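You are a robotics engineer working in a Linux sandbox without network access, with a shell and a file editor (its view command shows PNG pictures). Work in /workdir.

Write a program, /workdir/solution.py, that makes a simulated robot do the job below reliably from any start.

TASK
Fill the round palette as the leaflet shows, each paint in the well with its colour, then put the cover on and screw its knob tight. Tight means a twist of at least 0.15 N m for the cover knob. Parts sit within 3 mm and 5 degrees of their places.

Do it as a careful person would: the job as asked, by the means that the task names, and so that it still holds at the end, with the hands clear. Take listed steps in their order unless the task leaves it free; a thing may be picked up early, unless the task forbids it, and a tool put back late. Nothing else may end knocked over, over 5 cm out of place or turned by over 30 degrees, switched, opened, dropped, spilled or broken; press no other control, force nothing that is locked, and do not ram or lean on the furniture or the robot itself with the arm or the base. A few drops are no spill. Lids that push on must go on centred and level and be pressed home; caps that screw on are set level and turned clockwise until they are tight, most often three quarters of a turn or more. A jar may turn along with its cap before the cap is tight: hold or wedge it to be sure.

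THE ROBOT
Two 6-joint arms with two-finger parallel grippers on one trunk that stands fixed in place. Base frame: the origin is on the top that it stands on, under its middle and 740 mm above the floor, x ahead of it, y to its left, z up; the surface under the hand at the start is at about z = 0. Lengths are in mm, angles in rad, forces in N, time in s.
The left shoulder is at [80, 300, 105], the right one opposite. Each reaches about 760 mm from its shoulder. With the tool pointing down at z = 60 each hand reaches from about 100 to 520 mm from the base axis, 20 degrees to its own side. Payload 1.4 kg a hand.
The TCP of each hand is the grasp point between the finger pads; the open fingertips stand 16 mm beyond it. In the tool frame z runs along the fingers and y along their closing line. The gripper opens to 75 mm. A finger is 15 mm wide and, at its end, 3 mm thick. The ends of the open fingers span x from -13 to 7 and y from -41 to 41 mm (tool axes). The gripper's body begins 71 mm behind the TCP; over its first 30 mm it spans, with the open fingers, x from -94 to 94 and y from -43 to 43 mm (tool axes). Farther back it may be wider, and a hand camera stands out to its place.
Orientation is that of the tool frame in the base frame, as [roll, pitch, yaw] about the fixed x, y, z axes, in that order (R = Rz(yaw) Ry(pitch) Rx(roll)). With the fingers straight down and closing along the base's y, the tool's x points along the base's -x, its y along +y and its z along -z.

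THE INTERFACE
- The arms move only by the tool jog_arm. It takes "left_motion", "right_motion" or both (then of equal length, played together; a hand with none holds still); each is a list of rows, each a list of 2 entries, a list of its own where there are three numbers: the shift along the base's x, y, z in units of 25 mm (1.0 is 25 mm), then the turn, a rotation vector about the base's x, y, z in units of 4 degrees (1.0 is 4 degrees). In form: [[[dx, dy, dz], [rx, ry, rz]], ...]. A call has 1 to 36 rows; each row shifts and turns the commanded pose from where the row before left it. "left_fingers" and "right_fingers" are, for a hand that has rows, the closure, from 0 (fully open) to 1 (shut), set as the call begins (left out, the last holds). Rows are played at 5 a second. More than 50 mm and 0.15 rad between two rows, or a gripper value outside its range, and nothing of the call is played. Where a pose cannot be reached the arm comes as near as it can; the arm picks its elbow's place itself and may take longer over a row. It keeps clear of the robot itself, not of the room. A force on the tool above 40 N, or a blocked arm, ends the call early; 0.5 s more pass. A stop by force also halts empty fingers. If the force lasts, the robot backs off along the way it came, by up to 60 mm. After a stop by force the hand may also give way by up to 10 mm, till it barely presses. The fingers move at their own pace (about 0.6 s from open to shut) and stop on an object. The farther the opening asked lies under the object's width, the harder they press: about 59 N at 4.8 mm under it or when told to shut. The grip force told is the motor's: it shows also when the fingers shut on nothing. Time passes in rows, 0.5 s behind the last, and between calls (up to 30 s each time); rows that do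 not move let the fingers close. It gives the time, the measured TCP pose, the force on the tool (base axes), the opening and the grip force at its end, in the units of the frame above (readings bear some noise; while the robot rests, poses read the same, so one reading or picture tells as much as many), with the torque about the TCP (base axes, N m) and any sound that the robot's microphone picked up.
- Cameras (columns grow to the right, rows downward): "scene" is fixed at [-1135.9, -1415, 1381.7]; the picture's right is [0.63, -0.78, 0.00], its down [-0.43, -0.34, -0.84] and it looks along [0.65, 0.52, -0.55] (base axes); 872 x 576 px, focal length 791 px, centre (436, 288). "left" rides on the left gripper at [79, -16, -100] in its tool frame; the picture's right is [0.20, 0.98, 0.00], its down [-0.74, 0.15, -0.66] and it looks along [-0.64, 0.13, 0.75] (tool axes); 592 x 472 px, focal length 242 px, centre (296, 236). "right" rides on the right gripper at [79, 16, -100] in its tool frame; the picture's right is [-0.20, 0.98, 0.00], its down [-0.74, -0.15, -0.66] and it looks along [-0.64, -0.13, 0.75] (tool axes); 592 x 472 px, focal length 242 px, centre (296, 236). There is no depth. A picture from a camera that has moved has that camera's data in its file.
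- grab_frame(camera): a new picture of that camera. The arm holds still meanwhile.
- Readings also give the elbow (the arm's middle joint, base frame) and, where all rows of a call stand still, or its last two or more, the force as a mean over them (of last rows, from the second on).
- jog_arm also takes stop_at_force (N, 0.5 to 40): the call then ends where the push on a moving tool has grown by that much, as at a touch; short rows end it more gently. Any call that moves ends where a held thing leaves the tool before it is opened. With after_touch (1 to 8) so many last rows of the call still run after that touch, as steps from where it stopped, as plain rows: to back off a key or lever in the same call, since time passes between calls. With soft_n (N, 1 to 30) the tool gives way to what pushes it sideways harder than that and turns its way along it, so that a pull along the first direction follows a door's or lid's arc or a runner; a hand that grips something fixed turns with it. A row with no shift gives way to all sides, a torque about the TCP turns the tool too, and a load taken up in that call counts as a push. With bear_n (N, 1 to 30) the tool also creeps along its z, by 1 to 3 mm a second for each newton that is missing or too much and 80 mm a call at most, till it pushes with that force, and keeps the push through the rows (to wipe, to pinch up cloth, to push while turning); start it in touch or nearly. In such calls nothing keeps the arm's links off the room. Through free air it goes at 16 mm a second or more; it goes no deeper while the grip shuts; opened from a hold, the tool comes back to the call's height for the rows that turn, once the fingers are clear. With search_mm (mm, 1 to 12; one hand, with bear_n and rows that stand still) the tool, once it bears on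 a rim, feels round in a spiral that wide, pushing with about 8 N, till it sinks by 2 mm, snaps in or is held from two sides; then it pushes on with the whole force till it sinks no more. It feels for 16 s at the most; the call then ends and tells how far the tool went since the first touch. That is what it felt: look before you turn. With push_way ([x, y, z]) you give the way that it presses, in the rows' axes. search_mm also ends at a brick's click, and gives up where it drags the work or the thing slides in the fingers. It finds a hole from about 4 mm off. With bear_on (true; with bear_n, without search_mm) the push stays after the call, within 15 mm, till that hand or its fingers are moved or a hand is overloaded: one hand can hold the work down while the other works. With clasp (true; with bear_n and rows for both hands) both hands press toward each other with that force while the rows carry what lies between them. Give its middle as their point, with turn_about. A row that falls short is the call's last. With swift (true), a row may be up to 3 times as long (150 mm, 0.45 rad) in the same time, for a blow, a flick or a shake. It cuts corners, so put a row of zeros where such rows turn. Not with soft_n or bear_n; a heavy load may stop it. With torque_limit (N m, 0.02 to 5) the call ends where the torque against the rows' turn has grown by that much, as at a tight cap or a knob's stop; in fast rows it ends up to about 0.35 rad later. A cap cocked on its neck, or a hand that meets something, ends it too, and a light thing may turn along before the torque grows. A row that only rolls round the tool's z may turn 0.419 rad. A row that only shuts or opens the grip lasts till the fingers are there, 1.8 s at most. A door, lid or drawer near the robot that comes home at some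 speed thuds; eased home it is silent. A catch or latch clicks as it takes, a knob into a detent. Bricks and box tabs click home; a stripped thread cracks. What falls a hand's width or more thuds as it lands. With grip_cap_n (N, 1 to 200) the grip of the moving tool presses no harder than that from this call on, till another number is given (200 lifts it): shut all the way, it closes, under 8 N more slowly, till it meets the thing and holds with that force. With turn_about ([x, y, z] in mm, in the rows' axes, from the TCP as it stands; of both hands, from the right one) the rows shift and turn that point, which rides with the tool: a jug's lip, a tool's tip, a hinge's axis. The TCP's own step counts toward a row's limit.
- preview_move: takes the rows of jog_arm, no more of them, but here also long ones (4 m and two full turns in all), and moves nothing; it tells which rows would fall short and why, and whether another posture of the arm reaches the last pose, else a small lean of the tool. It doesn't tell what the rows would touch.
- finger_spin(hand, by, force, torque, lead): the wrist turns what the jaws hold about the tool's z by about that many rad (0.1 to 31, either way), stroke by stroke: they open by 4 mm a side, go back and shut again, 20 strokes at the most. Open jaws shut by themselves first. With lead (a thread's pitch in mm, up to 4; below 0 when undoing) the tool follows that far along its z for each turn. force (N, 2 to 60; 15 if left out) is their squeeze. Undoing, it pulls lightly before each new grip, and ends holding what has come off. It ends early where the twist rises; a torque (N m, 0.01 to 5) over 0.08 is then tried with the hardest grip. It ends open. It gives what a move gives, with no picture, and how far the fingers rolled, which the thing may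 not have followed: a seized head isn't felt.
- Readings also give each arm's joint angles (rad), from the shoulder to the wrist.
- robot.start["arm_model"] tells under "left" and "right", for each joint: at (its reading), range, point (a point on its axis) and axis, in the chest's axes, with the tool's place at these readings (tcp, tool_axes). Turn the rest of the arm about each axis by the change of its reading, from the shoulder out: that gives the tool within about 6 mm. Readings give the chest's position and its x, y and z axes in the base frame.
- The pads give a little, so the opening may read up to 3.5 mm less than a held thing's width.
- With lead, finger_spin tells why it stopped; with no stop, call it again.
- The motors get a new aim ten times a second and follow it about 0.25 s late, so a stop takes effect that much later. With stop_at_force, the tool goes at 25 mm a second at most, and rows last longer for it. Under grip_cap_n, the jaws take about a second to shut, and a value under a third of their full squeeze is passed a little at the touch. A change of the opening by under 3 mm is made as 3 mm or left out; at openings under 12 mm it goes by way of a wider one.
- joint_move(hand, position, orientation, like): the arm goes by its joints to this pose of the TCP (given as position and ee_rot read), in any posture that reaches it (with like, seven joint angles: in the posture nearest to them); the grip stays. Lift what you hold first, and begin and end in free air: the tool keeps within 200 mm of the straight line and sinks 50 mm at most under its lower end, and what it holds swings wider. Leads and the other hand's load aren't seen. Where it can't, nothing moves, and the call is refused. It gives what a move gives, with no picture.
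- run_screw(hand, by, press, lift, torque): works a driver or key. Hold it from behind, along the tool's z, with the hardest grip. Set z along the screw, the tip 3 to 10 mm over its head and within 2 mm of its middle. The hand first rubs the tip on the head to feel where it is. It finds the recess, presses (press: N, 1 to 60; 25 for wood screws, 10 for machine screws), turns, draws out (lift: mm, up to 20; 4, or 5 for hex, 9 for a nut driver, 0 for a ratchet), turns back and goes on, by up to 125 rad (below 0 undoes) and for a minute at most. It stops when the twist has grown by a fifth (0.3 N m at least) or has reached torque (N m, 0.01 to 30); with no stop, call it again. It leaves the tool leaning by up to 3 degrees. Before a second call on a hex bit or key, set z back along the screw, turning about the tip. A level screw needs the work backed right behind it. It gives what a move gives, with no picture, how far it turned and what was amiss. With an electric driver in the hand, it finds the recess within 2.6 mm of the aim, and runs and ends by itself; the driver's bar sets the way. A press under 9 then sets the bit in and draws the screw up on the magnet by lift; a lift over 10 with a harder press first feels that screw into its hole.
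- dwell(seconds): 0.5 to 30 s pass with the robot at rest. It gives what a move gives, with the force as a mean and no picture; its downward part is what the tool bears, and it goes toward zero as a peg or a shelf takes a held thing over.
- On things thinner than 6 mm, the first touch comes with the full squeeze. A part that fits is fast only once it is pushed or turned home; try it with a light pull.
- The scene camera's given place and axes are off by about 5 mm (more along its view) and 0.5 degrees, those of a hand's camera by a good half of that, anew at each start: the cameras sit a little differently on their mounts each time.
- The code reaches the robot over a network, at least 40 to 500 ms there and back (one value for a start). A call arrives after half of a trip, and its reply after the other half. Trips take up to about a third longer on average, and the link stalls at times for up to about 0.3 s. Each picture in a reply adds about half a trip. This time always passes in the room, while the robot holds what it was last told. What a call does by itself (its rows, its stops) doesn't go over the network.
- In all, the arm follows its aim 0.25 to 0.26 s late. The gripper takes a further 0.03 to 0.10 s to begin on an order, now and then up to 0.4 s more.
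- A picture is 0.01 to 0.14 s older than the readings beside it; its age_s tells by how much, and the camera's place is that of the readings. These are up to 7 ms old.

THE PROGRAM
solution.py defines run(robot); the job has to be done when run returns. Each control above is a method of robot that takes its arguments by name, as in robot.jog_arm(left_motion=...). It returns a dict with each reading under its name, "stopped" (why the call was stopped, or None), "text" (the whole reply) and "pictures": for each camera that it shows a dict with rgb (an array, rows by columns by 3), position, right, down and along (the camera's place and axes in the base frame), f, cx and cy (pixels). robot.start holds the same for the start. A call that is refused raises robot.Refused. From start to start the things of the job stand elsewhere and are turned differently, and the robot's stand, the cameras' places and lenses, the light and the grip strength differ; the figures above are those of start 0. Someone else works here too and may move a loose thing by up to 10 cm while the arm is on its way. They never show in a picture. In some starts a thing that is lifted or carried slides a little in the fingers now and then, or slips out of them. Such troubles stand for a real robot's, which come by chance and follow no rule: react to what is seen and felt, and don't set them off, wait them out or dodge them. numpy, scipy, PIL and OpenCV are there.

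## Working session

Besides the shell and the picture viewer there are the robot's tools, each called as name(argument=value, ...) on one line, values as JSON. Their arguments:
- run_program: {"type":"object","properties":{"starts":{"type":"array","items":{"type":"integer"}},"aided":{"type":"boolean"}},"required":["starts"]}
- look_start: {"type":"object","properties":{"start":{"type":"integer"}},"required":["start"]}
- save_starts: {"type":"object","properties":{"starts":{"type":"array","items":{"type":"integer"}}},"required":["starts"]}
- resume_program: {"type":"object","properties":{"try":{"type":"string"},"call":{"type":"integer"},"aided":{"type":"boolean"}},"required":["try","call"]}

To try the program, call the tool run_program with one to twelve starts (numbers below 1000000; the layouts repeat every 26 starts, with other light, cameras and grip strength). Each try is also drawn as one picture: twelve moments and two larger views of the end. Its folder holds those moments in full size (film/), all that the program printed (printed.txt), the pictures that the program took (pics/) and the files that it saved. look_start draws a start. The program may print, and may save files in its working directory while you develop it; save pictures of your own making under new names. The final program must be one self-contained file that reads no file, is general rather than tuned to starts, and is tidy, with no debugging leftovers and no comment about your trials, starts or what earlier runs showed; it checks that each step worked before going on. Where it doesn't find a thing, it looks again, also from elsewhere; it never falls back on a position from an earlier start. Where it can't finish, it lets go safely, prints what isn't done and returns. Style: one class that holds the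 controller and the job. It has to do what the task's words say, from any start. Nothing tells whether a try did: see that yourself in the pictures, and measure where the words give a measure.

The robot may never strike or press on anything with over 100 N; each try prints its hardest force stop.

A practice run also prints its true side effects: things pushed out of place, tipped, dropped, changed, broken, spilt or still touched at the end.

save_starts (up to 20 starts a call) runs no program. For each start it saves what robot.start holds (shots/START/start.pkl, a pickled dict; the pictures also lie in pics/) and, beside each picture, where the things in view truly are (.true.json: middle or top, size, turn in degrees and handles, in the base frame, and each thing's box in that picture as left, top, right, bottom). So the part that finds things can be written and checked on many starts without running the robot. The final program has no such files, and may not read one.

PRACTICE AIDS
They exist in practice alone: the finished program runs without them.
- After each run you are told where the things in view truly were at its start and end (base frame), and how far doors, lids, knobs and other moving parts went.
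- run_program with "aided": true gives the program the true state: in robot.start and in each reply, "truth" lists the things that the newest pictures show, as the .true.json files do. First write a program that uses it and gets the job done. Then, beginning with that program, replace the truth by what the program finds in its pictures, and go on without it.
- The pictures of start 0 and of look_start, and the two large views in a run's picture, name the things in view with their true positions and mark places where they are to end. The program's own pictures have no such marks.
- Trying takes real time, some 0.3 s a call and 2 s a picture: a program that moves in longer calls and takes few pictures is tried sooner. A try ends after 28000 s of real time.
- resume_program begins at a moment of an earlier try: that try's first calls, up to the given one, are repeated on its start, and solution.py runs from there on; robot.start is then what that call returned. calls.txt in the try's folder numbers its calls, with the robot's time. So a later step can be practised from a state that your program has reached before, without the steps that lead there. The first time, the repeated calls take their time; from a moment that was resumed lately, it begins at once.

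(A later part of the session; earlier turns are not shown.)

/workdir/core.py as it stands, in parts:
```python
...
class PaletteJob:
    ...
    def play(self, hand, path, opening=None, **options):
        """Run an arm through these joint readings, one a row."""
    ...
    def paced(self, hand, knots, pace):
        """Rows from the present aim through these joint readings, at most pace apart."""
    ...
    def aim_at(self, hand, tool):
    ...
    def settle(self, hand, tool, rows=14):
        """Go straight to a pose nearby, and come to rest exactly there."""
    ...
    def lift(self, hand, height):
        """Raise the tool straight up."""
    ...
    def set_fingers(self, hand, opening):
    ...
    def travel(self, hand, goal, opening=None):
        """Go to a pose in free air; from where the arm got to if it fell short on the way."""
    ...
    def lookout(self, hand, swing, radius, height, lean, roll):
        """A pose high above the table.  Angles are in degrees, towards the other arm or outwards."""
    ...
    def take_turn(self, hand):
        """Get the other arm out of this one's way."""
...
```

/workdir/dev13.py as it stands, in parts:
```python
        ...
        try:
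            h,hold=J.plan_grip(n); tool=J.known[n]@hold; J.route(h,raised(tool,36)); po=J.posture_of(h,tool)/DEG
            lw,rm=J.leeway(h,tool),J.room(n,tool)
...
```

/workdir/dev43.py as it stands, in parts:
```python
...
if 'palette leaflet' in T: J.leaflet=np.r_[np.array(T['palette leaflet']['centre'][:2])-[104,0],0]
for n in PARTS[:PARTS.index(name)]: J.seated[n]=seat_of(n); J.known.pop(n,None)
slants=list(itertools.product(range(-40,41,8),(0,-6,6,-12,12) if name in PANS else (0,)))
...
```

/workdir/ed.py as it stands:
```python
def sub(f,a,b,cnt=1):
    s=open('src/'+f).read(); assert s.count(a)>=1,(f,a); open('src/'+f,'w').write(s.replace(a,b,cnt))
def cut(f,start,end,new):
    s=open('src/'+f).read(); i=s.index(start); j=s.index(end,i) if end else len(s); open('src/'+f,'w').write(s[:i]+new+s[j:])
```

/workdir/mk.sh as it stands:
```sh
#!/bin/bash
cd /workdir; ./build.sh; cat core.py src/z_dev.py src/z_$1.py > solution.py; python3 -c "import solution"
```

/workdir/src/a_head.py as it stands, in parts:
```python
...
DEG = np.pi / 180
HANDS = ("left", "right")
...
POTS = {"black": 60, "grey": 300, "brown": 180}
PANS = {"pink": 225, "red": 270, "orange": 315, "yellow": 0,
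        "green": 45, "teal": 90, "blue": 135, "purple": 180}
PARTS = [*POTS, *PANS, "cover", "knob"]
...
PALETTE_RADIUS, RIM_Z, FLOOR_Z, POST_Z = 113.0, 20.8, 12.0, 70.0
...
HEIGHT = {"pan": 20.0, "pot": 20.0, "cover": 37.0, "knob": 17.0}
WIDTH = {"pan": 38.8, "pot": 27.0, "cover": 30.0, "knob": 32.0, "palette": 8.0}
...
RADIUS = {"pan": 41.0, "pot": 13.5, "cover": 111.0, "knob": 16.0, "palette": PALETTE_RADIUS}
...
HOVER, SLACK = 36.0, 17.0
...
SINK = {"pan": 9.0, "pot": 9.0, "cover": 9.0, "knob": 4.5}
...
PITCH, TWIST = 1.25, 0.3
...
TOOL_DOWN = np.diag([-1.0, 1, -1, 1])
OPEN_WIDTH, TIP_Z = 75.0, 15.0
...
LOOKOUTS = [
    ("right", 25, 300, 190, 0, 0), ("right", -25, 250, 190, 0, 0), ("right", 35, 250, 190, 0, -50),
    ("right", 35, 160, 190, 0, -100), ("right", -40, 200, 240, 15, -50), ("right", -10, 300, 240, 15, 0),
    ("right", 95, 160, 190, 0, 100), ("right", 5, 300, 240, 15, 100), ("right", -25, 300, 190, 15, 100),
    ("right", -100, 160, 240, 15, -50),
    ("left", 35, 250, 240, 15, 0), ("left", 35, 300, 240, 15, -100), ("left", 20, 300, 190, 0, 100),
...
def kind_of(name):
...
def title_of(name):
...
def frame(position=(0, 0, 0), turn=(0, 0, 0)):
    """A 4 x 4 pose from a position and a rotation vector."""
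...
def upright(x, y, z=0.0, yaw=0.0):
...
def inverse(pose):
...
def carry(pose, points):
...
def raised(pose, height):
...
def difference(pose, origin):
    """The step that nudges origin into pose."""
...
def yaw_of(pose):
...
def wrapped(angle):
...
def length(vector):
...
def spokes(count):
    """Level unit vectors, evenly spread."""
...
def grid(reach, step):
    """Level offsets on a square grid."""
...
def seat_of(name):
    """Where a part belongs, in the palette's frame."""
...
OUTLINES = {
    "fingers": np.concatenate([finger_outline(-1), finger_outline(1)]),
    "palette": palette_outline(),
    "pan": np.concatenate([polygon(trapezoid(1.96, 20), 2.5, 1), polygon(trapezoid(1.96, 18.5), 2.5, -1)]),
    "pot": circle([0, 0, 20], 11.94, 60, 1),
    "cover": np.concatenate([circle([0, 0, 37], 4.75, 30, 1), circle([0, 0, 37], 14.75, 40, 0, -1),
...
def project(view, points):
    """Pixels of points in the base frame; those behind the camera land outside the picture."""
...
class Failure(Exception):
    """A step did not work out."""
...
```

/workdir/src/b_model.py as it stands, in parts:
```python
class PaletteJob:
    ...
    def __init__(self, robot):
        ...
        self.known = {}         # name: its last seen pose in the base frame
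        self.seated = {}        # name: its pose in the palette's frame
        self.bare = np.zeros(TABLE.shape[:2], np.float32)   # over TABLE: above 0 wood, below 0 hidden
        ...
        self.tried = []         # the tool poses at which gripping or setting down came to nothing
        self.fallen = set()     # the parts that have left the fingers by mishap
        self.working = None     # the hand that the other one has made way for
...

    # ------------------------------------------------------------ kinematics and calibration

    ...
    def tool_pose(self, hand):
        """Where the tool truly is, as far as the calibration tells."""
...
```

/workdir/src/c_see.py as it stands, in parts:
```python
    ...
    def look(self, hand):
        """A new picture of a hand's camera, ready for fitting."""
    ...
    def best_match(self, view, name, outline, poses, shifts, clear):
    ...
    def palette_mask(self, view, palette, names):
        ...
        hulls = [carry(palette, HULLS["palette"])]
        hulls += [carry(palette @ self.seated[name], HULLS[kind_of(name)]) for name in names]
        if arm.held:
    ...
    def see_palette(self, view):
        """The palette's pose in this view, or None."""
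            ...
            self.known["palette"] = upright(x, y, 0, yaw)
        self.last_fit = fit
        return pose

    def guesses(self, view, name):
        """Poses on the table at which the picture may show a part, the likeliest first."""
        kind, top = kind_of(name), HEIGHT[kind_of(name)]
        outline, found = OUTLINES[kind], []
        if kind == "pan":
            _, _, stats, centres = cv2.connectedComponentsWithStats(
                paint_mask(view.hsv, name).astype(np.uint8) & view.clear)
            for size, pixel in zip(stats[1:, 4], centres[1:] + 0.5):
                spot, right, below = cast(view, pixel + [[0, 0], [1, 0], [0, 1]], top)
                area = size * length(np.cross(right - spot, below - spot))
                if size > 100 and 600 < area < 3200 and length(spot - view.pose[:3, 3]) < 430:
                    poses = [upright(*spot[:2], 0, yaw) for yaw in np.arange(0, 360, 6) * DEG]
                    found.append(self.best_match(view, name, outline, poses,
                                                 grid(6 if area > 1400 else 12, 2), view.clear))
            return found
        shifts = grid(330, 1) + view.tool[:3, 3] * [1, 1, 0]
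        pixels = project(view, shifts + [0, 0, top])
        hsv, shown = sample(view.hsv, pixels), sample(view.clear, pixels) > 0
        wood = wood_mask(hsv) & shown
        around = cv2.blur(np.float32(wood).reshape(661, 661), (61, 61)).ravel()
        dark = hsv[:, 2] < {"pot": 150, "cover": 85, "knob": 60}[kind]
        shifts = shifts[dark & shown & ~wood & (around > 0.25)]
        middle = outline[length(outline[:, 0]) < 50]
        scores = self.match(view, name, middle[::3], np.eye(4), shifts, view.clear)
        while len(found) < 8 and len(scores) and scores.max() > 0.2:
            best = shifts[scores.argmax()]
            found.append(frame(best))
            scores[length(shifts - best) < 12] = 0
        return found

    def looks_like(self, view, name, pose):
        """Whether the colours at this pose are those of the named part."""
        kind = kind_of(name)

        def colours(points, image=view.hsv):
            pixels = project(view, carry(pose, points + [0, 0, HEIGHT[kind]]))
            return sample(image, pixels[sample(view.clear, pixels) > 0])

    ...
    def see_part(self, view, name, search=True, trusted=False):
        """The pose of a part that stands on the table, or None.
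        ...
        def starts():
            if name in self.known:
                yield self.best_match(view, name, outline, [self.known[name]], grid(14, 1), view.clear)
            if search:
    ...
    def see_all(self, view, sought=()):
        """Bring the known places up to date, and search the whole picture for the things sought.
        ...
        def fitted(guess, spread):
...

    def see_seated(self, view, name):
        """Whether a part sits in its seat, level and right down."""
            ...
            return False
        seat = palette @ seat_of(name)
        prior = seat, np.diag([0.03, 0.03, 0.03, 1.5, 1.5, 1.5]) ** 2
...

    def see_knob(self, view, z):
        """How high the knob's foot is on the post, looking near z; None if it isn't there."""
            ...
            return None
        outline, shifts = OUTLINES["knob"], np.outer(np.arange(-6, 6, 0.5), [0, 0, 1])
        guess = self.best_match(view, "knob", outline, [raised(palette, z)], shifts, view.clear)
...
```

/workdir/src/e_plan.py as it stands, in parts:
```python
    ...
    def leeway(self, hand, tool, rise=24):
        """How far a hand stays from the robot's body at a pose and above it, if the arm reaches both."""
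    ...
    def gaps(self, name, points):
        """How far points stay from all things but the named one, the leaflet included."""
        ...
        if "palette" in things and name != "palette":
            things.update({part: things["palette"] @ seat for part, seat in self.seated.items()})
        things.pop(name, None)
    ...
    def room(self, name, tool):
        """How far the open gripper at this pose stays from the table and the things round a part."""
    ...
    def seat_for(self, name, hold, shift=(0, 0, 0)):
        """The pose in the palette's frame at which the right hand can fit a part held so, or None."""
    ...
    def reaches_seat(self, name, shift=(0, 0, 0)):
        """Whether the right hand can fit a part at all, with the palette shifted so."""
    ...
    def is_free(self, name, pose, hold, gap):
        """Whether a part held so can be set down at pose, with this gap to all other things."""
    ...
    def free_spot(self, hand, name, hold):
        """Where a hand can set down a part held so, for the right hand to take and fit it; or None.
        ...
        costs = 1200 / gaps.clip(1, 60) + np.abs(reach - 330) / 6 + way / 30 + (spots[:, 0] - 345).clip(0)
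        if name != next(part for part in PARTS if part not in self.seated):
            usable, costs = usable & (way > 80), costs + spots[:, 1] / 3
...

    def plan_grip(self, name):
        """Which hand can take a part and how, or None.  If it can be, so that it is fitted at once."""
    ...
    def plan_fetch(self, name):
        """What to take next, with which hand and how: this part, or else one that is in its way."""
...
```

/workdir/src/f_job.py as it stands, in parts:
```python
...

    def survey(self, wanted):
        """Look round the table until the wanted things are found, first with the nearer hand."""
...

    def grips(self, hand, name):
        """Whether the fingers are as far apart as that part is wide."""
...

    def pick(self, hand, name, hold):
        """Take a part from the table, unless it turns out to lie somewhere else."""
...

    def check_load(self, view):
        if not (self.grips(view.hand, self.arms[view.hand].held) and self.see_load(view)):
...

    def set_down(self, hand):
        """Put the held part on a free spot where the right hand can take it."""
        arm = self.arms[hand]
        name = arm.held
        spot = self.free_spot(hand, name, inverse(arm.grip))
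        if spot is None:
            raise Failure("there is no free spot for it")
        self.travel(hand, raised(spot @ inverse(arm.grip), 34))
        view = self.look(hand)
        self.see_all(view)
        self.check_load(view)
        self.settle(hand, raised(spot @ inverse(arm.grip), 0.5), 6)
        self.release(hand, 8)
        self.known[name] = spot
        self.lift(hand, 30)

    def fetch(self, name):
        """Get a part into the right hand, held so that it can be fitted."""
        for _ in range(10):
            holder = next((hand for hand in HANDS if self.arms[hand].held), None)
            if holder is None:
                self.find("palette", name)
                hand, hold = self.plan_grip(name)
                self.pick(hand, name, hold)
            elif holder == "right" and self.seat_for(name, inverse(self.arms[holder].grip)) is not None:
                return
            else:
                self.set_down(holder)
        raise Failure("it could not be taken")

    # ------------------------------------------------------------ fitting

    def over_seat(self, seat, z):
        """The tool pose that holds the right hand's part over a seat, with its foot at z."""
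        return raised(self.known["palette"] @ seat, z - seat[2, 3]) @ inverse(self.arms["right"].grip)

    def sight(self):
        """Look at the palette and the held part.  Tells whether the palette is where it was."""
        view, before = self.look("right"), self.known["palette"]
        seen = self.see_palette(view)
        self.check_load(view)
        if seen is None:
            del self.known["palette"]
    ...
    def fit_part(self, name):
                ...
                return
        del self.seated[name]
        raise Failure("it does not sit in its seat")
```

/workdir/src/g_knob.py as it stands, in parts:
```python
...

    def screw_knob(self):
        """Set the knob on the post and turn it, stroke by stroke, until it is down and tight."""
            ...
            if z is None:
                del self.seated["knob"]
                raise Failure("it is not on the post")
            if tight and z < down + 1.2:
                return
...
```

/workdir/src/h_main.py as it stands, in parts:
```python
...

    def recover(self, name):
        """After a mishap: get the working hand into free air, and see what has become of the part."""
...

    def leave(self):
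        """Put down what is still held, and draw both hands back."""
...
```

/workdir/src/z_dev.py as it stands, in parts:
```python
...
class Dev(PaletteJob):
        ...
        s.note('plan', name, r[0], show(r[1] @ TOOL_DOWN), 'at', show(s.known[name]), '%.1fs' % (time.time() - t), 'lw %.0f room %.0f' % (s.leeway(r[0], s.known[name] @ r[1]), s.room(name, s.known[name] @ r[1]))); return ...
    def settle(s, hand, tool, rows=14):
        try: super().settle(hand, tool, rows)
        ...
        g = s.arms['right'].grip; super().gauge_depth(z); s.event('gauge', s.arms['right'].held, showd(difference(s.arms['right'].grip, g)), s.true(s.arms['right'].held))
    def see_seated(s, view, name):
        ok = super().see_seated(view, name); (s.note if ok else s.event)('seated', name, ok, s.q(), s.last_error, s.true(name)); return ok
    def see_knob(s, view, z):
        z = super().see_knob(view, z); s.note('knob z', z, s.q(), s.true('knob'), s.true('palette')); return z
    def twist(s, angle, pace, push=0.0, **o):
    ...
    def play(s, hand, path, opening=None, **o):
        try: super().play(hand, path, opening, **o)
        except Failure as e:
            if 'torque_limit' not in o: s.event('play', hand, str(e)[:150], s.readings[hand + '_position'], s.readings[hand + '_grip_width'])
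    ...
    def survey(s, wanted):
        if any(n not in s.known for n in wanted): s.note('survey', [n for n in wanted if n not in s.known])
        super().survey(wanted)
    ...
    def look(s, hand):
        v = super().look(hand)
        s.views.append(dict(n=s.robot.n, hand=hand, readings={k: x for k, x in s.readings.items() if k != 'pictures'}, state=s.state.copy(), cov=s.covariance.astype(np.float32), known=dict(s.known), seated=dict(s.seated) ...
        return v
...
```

```bash
cd /workdir && cat > tmp/e.py <<'E'
from ed import *
cut('f_job.py','    def pick(','    def check_load','''    def grasp(self, hand, name, hold):
        """Close a hand on a thing.  Gives its pose in the hand, or None if it lies somewhere else."""
        pose = self.known[name]
        self.take_turn(hand)
        self.tried.append(pose @ hold)
        self.travel(hand, raised(pose @ hold, HOVER), WIDTH[kind_of(name)] + SLACK)
        for height in (HOVER, 20, 0, 0, 0):
            if height < HOVER:
                self.settle(hand, raised(pose @ hold, height), 8 if height else 12)
            view = self.look(hand)
            if name == "palette":
                seen = self.see_palette(view)
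            elif height == HOVER:
                seen = self.see_all(view, [name])[name]
            else:
                seen = self.see_part(view, name, trusted=True)
            if seen is None:
                del self.known[name]
            if seen is None or length((seen - pose)[:2, 3]) > 25:
                return None
            if self.known[name][2, 3] == 0:
                seen = upright(*seen[:3, 3], yaw_of(seen))
            pose = seen if name in PANS else seen @ upright(0, 0, 0, yaw_of(inverse(seen) @ pose))
            error = difference(view.tool, pose @ hold)
            if height == 0 and length(error[3:5]) < 1.5 and abs(error[5]) < 1.0:
                break
        self.set_fingers(hand, 0)
        if not self.grips(hand, name):
            self.set_fingers(hand, WIDTH[kind_of(name)] + SLACK)
            raise Failure("the fingers did not close on it")
        return inverse(view.tool) @ pose

    def pick(self, name, hand, hold):
        """Take a part up, unless it turns out to lie somewhere else."""
        arm, grip = self.arms[hand], self.grasp(hand, name, hold)
        if grip is not None:
            arm.held, arm.grip = name, grip
            arm.grip[1, 3] = 0
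            self.lift(hand, 30 if self.known[name][2, 3] == 0 else POST_Z - self.known[name][2, 3])
            self.check_load(self.look(hand))
            self.fallen.discard(name)
            self.tried.clear()

    def slide_palette(self):
        """Draw the palette by its post to where the right hand reaches its empty seats."""
        hand, hold, shift = self.plan_slide()
        if self.grasp(hand, "palette", hold) is not None:
            tool = self.tool_pose(hand)
            knots = [self.aim_at(hand, frame(part * shift) @ tool) for part in np.linspace(0, 1, 6)[1:]]
            self.play(hand, self.paced(hand, knots, 4))
            self.settle(hand, frame(shift) @ tool, 6)
            self.set_fingers(hand, WIDTH["palette"] + SLACK)
            self.lift(hand, 40)
            self.see_all(self.look(hand))
            self.tried.clear()

''')
cut('f_job.py','    def set_down','    # ------------------------------------------------------------ fitting','''    def set_down(self, hand):
        """Put the held part on a free spot where the right hand can take it."""
        arm = self.arms[hand]
        name = arm.held
        for _ in range(3):
            spot = self.free_spot(hand, name, inverse(arm.grip))
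            if spot is None:
                break
            self.travel(hand, raised(spot @ inverse(arm.grip), 34))
            view = self.look(hand)
            self.see_all(view)
            self.check_load(view)
            self.tried.append(spot @ inverse(arm.grip))
            if self.is_free(name, spot, inverse(arm.grip), 1):
                self.settle(hand, raised(spot @ inverse(arm.grip), 0.5), 6)
                self.release(hand, 8)
                self.known[name] = spot
                self.tried.clear()
                return self.lift(hand, 30)
        raise Failure("there is no free spot for it")

    def fetch(self, name):
        """Get a part into the right hand, held so that it can be fitted."""
        right = self.arms["right"]
        for _ in range(14):
            holder = next((hand for hand in HANDS if self.arms[hand].held), None)
            self.find("palette")
            if right.held == name and self.seat_for(name, inverse(right.grip)) is not None:
                return
            if holder:
                self.set_down(holder)
            elif not self.reaches_seat(name):
                self.slide_palette()
            else:
                self.find(name)
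                self.pick(*self.plan_fetch(name))
        raise Failure("it could not be taken")

''')
sub('f_job.py','''        del self.seated[name]
        raise Failure("it does not sit''','''        del self.seated[name]
        self.fallen.add(name)
        raise Failure("it does not sit''')
sub('g_knob.py','''                del self.seated["knob"]
''','''                del self.seated["knob"]
                self.fallen.add("knob")
''')
cut('h_main.py','    def recover','    def leave','''    def recover(self):
        """After a mishap: get the working hand into free air, and see what has become of its load."""
        hand = self.working
        arm = self.arms[hand]
        self.readings = self.robot.dwell(seconds=1.0)
        if arm.held and not self.grips(hand, arm.held):
            self.known.pop(arm.held, None)
            self.fallen.add(arm.held)
            arm.held = None
        self.lift(hand, max(110 - self.tool_pose(hand)[2, 3], 10))
        if not arm.held:
            self.set_fingers(hand, OPEN_WIDTH)
        self.see_all(self.look(hand), self.fallen)

    def do(self, name):
        """Fit one part, beginning again after each mishap."""
        for attempt in range(5):
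            try:
                if attempt:
                    self.recover()
                if name == "knob":
                    self.screw_knob()
                elif name not in self.seated:
                    self.fit_part(name)
                return
            except (Failure, self.robot.Refused) as failure:
                reason = failure
                print(f"{title_of(name)}: {reason}")
        raise Failure(reason)

''')
# seeing strays
sub('c_see.py','''    def guesses(self, view, name):
        """Poses on the table at which the picture may show a part, the likeliest first."""
        kind, top = kind_of(name), HEIGHT[kind_of(name)]
''','''    def guesses(self, view, name, z=0.0):
        """Upright poses at the level z at which the picture may show a part, the likeliest first."""
        kind, top = kind_of(name), z + HEIGHT[kind_of(name)]
''')
sub('c_see.py',"poses = [upright(*spot[:2], 0, yaw) for","poses = [upright(*spot[:2], z, yaw) for")
sub('c_see.py','''        shifts = shifts[dark & shown & ~wood & (around > 0.25)]
''','''        shifts = shifts[dark & shown & ~wood & (self.gaps(name, shifts) < 15 if z else around > 0.25)] + [0, 0, z]
''')
sub('c_see.py','''            if name in self.known:
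                yield self.best''','''            if name in self.known and self.known[name][2, 3] == 0:
                yield self.best''')
sub('c_see.py','''                self.last_fit = fit
                return pose
        return None

''','''                self.last_fit = fit
                return pose
        return self.see_stray(view, name, trusted) if name in self.fallen else None

    def see_stray(self, view, name, trusted):
        """The pose of a part that has fallen onto something and lies there, perhaps askew; or None."""
        outline, top, camera = OUTLINES[kind_of(name)], HEIGHT[kind_of(name)], view.pose[:3, 3]
        leans = np.vstack([np.zeros(3), *(spokes(8) * angle * DEG for angle in (12, 24))])

        def starts():
            if name in self.known:
                yield self.best_match(view, name, outline, [self.known[name]], grid(10, 1), view.clear), 0.06, 2
            for guess in self.guesses(view, name, RIM_Z):
                middle = carry(guess, [0, 0, top])
                ray = (middle - camera) / (middle - camera)[2]
                poses = [frame(middle + rise * ray, lean) @ upright(0, 0, -top, yaw_of(guess))
                         for rise in range(-16, 25, 8) for lean in leans]
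                yield self.best_match(view, name, outline, poses, grid(4.5, 1.5), view.clear), 0.15, 6

        for guess, turn, rise in starts():
            prior = guess, np.diag([turn, turn, 0.3, 10, 10, rise]) ** 2
            fit = self.fit(view, name, outline, guess, prior, view.clear, (6, 4, 3, 2, 1.5, 1.5))
            if not fit or fit.shown < 0.55 or fit.quality < 0.75 or not 1 < fit.pose[2, 3] < 60:
                continue
            same = trusted and name in self.known and length((fit.pose - self.known[name])[:3, 3]) < 8
            if self.gaps(name, fit.pose[:3, 3] * [1, 1, 0]) < RADIUS[kind_of(name)] and (
                    same or self.looks_like(view, name, fit.pose) and not self.hides_ring(view, fit.pose, top)):
                self.last_fit = fit
                self.known[name] = fit.pose
                return fit.pose
        return None

    def hides_ring(self, view, pose, top):
        """Whether what seems a part's top is rather one of the palette's rings, or a pot in it."""
        if "palette" not in self.known:
            return False
        rings = [carry(self.known["palette"] @ seat_of(pot), [0, 0, HEIGHT["pot"] if pot in self.seated else 9])
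                 for pot in POTS]
        return length(project(view, np.array(rings)) - project(view, carry(pose, [0, 0, top]))).min() < 6

''')
sub('c_see.py','''        self.see_palette(view)
        loads = [arm.held for arm in self.arms.values()]
''','''        palette, due = self.see_palette(view), self.due()
        if palette is not None and due in self.fallen and self.is_seated(view, due, palette):
            self.take_as_seated(due, seat_of(due))
        loads = [arm.held for arm in self.arms.values()]
''')
cut('c_see.py','    def see_seated','        seat = palette @ seat_of','''    def is_seated(self, view, name, palette):
        """Whether a part sits in its seat, level and right down; the knob, whether it is on the post."""
        if name == "knob":
            return self.see_knob(view, palette, POST_Z - 8) is not None
''')
cut('c_see.py','    def see_knob','        outline, shifts = OUTLINES["knob"]','''    def see_knob(self, view, palette, z):
        """How high the knob's foot is on the post, looking near z; None if it isn't there."""
''')
sub('b_model.py','''    # ------------------------------------------------------------ kinematics''','''    def due(self):
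        """The part whose turn it is."""
        return next((name for name in PARTS if name not in self.seated), None)

    def take_as_seated(self, name, seat):
        self.seated[name] = seat
        self.known.pop(name, None)
        self.fallen.discard(name)

    # ------------------------------------------------------------ kinematics''')
sub('e_plan.py',"if name != next(part for part in PARTS if part not in self.seated):","if name != self.due():")
E
PYTHONPATH=. python3 tmp/e.py; sed -n '/def fit_part/,$p' src/f_job.py
```

```text
    def fit_part(self, name):
        """Put a paint or the cover into its place, and check that it sits there."""
        self.fetch(name)
        seat = self.insert(name)
        if name == "cover":
            self.shake_down(seat, RIM_Z - 3, 1.2)
        self.release("right", 4)
        self.seated[name] = seat
        del self.known[name]
        for _ in range(2):
            self.lift("right", 30)
            if self.see_seated(self.look("right"), name):
                return
        del self.seated[name]
        self.fallen.add(name)
        raise Failure("it does not sit in its seat")
```

```bash
cd /workdir && cat > tmp/e.py <<'E'
from ed import *
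cut('f_job.py','    def fit_part',None,'''    def fit_part(self, name):
        """Put a part into its place and check that it sits there.  The knob stays in the fingers."""
        self.fetch(name)
        if name in self.seated:
            return
        seat = self.insert(name)
        if name == "knob":
            self.arms["right"].held = None
            return self.take_as_seated(name)
        if name == "cover":
            self.shake_down(seat, RIM_Z - 3, 1.2)
        self.release("right", 4)
        self.take_as_lost(name)
        for _ in range(2):
            self.lift("right", 30)
            self.see_all(self.look("right"))
            if name in self.seated:
                return
        raise Failure("it does not sit in its seat")

''')
cut('f_job.py','    def fetch','    # ------------------------------------------------------------ fitting','''    def fetch(self, name):
        """Get a part into the right hand, held so that it can be fitted, unless it is in its seat."""
        right = self.arms["right"]
        for _ in range(20):
            holder = next((hand for hand in HANDS if self.arms[hand].held), None)
            self.find("palette")
            if name in self.seated or right.held == name and self.seat_for(name, inverse(right.grip)) is not None:
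                return
            if holder:
                self.set_down(holder)
            elif name not in self.known:
                self.find(name)
            elif self.reaches_seat(name):
                self.pick(*self.plan_fetch(name))
            else:
                self.slide_palette()
        raise Failure("it could not be taken")

''')
cut('f_job.py','    def survey','    def grips','''    def missing(self, names):
        return [name for name in names if name not in self.known and name not in self.seated]

    def survey(self, wanted):
        """Look round the table until the wanted things are found, first with the nearer hand."""
        for nearer, (hand, *lookout) in itertools.product((True, False), LOOKOUTS):
            sides = ["left" if kind_of(name) in ("pan", "knob") and name not in self.lost else "right"
                     for name in self.missing(wanted)]
            if any((side == hand) == nearer for side in sides):
                self.take_turn(hand)
                with contextlib.suppress(OutOfReach):
                    self.travel(hand, self.lookout(hand, *lookout), None if self.arms[hand].held else OPEN_WIDTH)
                self.see_all(self.look(hand), self.missing(wanted))

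    def find(self, name):
        self.survey([name])
        if self.missing([name]):
            raise Failure(f"{title_of(name)} is nowhere to be seen")

''')
cut('b_model.py','    def take_as_seated','    # ------------------------------------------------------------ kinematics','''    def take_as_seated(self, name):
        self.seated.append(name)
        self.known.pop(name, None)
        self.lost.discard(name)

    def take_as_lost(self, name):
        self.known.pop(name, None)
        self.lost.add(name)

''')
sub('b_model.py',"self.seated = {}        # name: its pose in the palette's frame","self.seated = []        # the parts that are in their seats")
sub('b_model.py',"self.fallen = set()     # the parts that have left the fingers by mishap","self.lost = set()       # the parts that have left the fingers and may lie on something")
import re
for f in ('c_see.py','f_job.py','g_knob.py','h_main.py','e_plan.py'):
    s=open('src/'+f).read().replace('self.fallen','self.lost'); open('src/'+f,'w').write(s)
sub('c_see.py',"self.take_as_seated(due, seat_of(due))","self.take_as_seated(due)")
sub('c_see.py',"palette @ self.seated[name]","palette @ seat_of(name)")
sub('c_see.py',"not 1 < fit.pose[2, 3] < 60:",'not 1 < fit.pose[2, 3] < highest:')
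sub('c_see.py',"        leans = np.vstack([np.zeros(3), *(spokes(8) * angle * DEG for angle in (12, 24))])\n","        leans = np.vstack([np.zeros(3), *(spokes(8) * angle * DEG for angle in (12, 24))])\n        highest = 50 if name == \"knob\" else 60\n")
sub('c_see.py','''        if name == "knob":
            return self.see_knob''','''        if length((view.pose - palette)[:3, 3]) > 330:
            return False
        if name == "knob":
            return self.see_knob''')
sub('e_plan.py','''things["palette"] @ seat for part, seat in self.seated.items()})''','''things["palette"] @ seat_of(part) for part in self.seated})''')
cut('g_knob.py','    def screw_knob',None,'''    def knob_z(self, z):
        """Look how high the knob's foot is on the post; it is expected near z."""
        view = self.look("right")
        palette = self.see_palette(view)
        z = None if palette is None else self.see_knob(view, palette, z)
        if z is None:
            self.seated.remove("knob")
            self.take_as_lost("knob")
            raise Failure("it is not on the post")
        return z

    def go_back(self, z, yaws):
        """Let go of the knob, and turn the hand back round it to the first of these yaws."""
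        self.set_fingers("right", WIDTH["knob"] + 14)
        now = yaws[-1] + wrapped(yaw_of(self.tool_pose("right") @ TOOL_DOWN) - yaws[-1] - 2) + 2
        knots = [self.aim_at("right", self.at_knob(z + 1, yaw)) for yaw in np.linspace(now, yaws[0], 16)]
        self.play("right", self.paced("right", knots, 25))
        self.settle("right", self.at_knob(z, yaws[0]), 6)

    def screw_knob(self):
        """Turn the knob on the post, stroke by stroke, until it is down and tight."""
        down, z, drags, turned = seat_of("knob")[2, 3], POST_Z - SINK["knob"], [], 0.0
        if not self.grips("right", "knob"):
            self.take_turn("right")
            self.travel("right", raised(self.at_knob(z, self.stroke_yaws(z)[0]), HOVER), WIDTH["knob"] + 14)
            z = self.knob_z((z + down) / 2)
        while turned < 70:
            yaws, start, tight = self.stroke_yaws(z), yaw_of(self.tool_pose("right") @ TOOL_DOWN), False
            middle = yaws[len(yaws) // 2]
            angle = max(wrapped(start - middle) + middle - yaws[-1], 0.5)
            if self.grips("right", "knob"):
                if self.twist(angle, 0.125 if z > down + 1.5 else 0.07, 2.0, torque_limit=TWIST):
                    drags.append(self.readings["right_moment"][2])
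                else:
                    tight = self.takes_twist(np.clip(np.median(drags or [0.1]), 0, 0.2))
            turned += angle
            self.go_back(z, yaws)
            z = self.knob_z(z)
            if tight and z < down + 1.2:
                return
            self.set_fingers("right", 0)
        raise Failure("it does not come tight")

''')
cut('h_main.py','    def recover','    def leave','''    def recover(self):
        """After a mishap: get the working hand into free air, and see what has become of its load."""
        hand = self.working
        arm = self.arms[hand]
        self.readings = self.robot.dwell(seconds=1.0)
        if arm.held and not self.grips(hand, arm.held):
            self.take_as_lost(arm.held)
            arm.held = None
        self.draw_up(hand)
        self.see_all(self.look(hand), self.lost)

    def draw_up(self, hand):
        """Raise a hand clear of all things, letting go of what it can't take along."""
        if not self.arms[hand].held:
            self.set_fingers(hand, min(self.readings[hand + "_grip_width"] + 12, OPEN_WIDTH))
        self.lift(hand, max(110 - self.tool_pose(hand)[2, 3], 10))
        if not self.arms[hand].held:
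            self.set_fingers(hand, OPEN_WIDTH)

    def do(self, name):
        """Fit one part, beginning again after each mishap."""
        for attempt in range(5):
            try:
                if attempt:
                    self.recover()
                self.fit_part(name)
                if name == "knob":
                    self.screw_knob()
                return
            except (Failure, self.robot.Refused) as failure:
                reason = failure
                print(f"{title_of(name)}: {reason}")
        raise Failure(reason)

''')
sub('h_main.py',"                self.lift(hand, 30)\n                self.travel","                self.draw_up(hand)\n                self.travel")
# dev hooks
sub('z_dev.py','''    def see_seated(s, view, name):
        ok = super().see_seated(view, name);''','''    def is_seated(s, view, name, palette):
        ok = super().is_seated(view, name, palette);''')
sub('z_dev.py','''    def see_knob(s, view, z):
        z = super().see_knob(view, z);''','''    def see_stray(s, view, name, trusted):
        p = super().see_stray(view, name, trusted); s.event('stray', name, show(p), s.q(), s.true(name)); return p
    def plan_slide(s):
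        r = super().plan_slide(); s.event('slide', r[0], r[2], show(s.known['palette'])); return r
    def see_knob(s, view, palette, z):
        z = super().see_knob(view, palette, z);''')
cut('z_dev.py','    def plan_grip','    def settle','''    def plan_fetch(s, due):
        t = time.time(); name, *r = super().plan_fetch(due)
        (s.note if name == due else s.event)('plan', name, r[0], show(r[1] @ TOOL_DOWN), 'at', show(s.known[name]), '%.1fs' % (time.time() - t), 'lw %.0f room %.0f' % (s.leeway(r[0], s.known[name] @ r[1]), s.room(name, s.known[name] @ r[1]))); return name, *r
''')
sub('z_dev.py',"if any(n not in s.known for n in wanted): s.note('survey', [n for n in wanted if n not in s.known])","if s.missing(wanted): s.note('survey', s.missing(wanted))")
cut('z_dev.py','    def recover','    def do(','''    def recover(s):
        name = s.due() or 'knob'; s.event('recover', name, s.true(name)); super().recover(); s.event('recovered', show(s.known.get(name)), s.true(name))
''')
sub('z_dev.py',"seated=dict(s.seated)","seated=list(s.seated), lost=set(s.lost), leaflet=s.leaflet")
E
PYTHONPATH=. python3 tmp/e.py; ./mk.sh full; sed -i 's/J.seated=dict(v\[.seated.\])/J.seated=list(v["seated"]); J.lost=set(v.get("lost",())); J.leaflet=v.get("leaflet"); J.arms[h].looked_from=J.read_joints(h)/' devlib.py; sed -i 's/J.seated\[n\]=seat_of(n)/J.seated.append(n)/; s/h,hold=J.plan_grip(n); tool=J.known\[n\]@hold/m,h,hold=J.plan_fetch(n); assert m==n,m; tool=J.known[n]@hold/; s/except Failure as e/except (Failure,AssertionError) as e/' dev13.py dev43.py
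export OMP_NUM_THREADS=1; (python3 dev13.py 0 1 2 3 4 5 6 7 8 9 10 11 12 > tmp/p1.txt & python3 dev13.py 13 14 15 16 17 18 19 20 21 22 23 24 25 > tmp/p2.txt; wait); cat tmp/p1.txt tmp/p2.txt | cut -c1-250
```

```text
0 2s 
1 2s 
2 1s black:r lw17 room20 p0 s-0 r-44
3 2s grey:r lw19 room20 p0 s-0 r-45 | green:l lw149 room6 p-5 s-6 r-49
4 2s black:r lw30 room20 p0 s-0 r-37
5 2s grey:r lw27 room20 p0 s-0 r-44 | brown:r lw-1 room20 p0 s-0 r-35 | pink:l lw29 room20 p0 s-0 r54 | green:r lw57 room3 p0 s-0 r-110 | teal:l lw32 room6 p0 s-0 r-29 | blue:r lw11 room20 p0 s-0 r-10
6 2s 
7 2s black:r lw8 room20 p0 s-0 r-36
8 3s brown:r lw8 room20 p0 s-0 r-40 | red:l lw128 room10 p0 s-0 r-45 | yellow:l lw12 room11 p32 s6 r-9 | teal:l lw26 room15 p19 s-15 r37 | blue:r lw-7 room20 p0 s-0 r-20
9 1s grey:r lw13 room20 p0 s-0 r-41
10 2s orange:r lw163 room4 p-5 s7 r55
11 2s red:r lw131 room4 p0 s-0 r48
12 2s 
13 2s grey:r lw-5 room20 p0 s-0 r-27 | red:r lw137 room11 p0 s-0 r51 | orange:l lw225 room11 p-12 s-2 r82
14 2s red:r lw131 room8 p0 s-0 r46 | green:l lw147 room9 p-6 s-15 r113
15 2s grey:r lw1 room20 p0 s-0 r-29 | brown:r lw11 room20 p0 s-0 r-40
16 2s black:r lw2 room20 p0 s-0 r-29 | red:r lw141 room6 p0 s-0 r44
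17 2s grey:r lw-1 room20 p0 s-0 r-28 | orange:l lw252 room11 p0 s-0 r-65 | teal:l lw28 room14 p30 s12 r-20
18 2s black:r lw15 room20 p0 s-0 r-43 | grey:r lw24 room20 p0 s-0 r-46 | yellow:r lw13 room20 p0 s-0 r24
19 2s green:r lw161 room4 p-11 s-6 r63
20 2s 
21 2s orange:l lw200 room12 p0 s-0 r-70 | green:r lw173 room10 p-9 s13 r54
22 2s green:r lw190 room11 p-10 s13 r51
23 2s black:r lw1 room20 p0 s-0 r-29 | red:r lw138 room10 p0 s-0 r56 | orange:r lw166 room6 p-9 s14 r57 | knob:l lw257 room14 p-11 s-30 r111
24 2s green:r lw186 room6 p-6 s15 r-113
25 2s grey:r lw30 room20 p0 s-0 r-13 | red:r lw131 room9 p0 s-0 r46 | teal:l lw25 room20 p0 s-0 r-17
```

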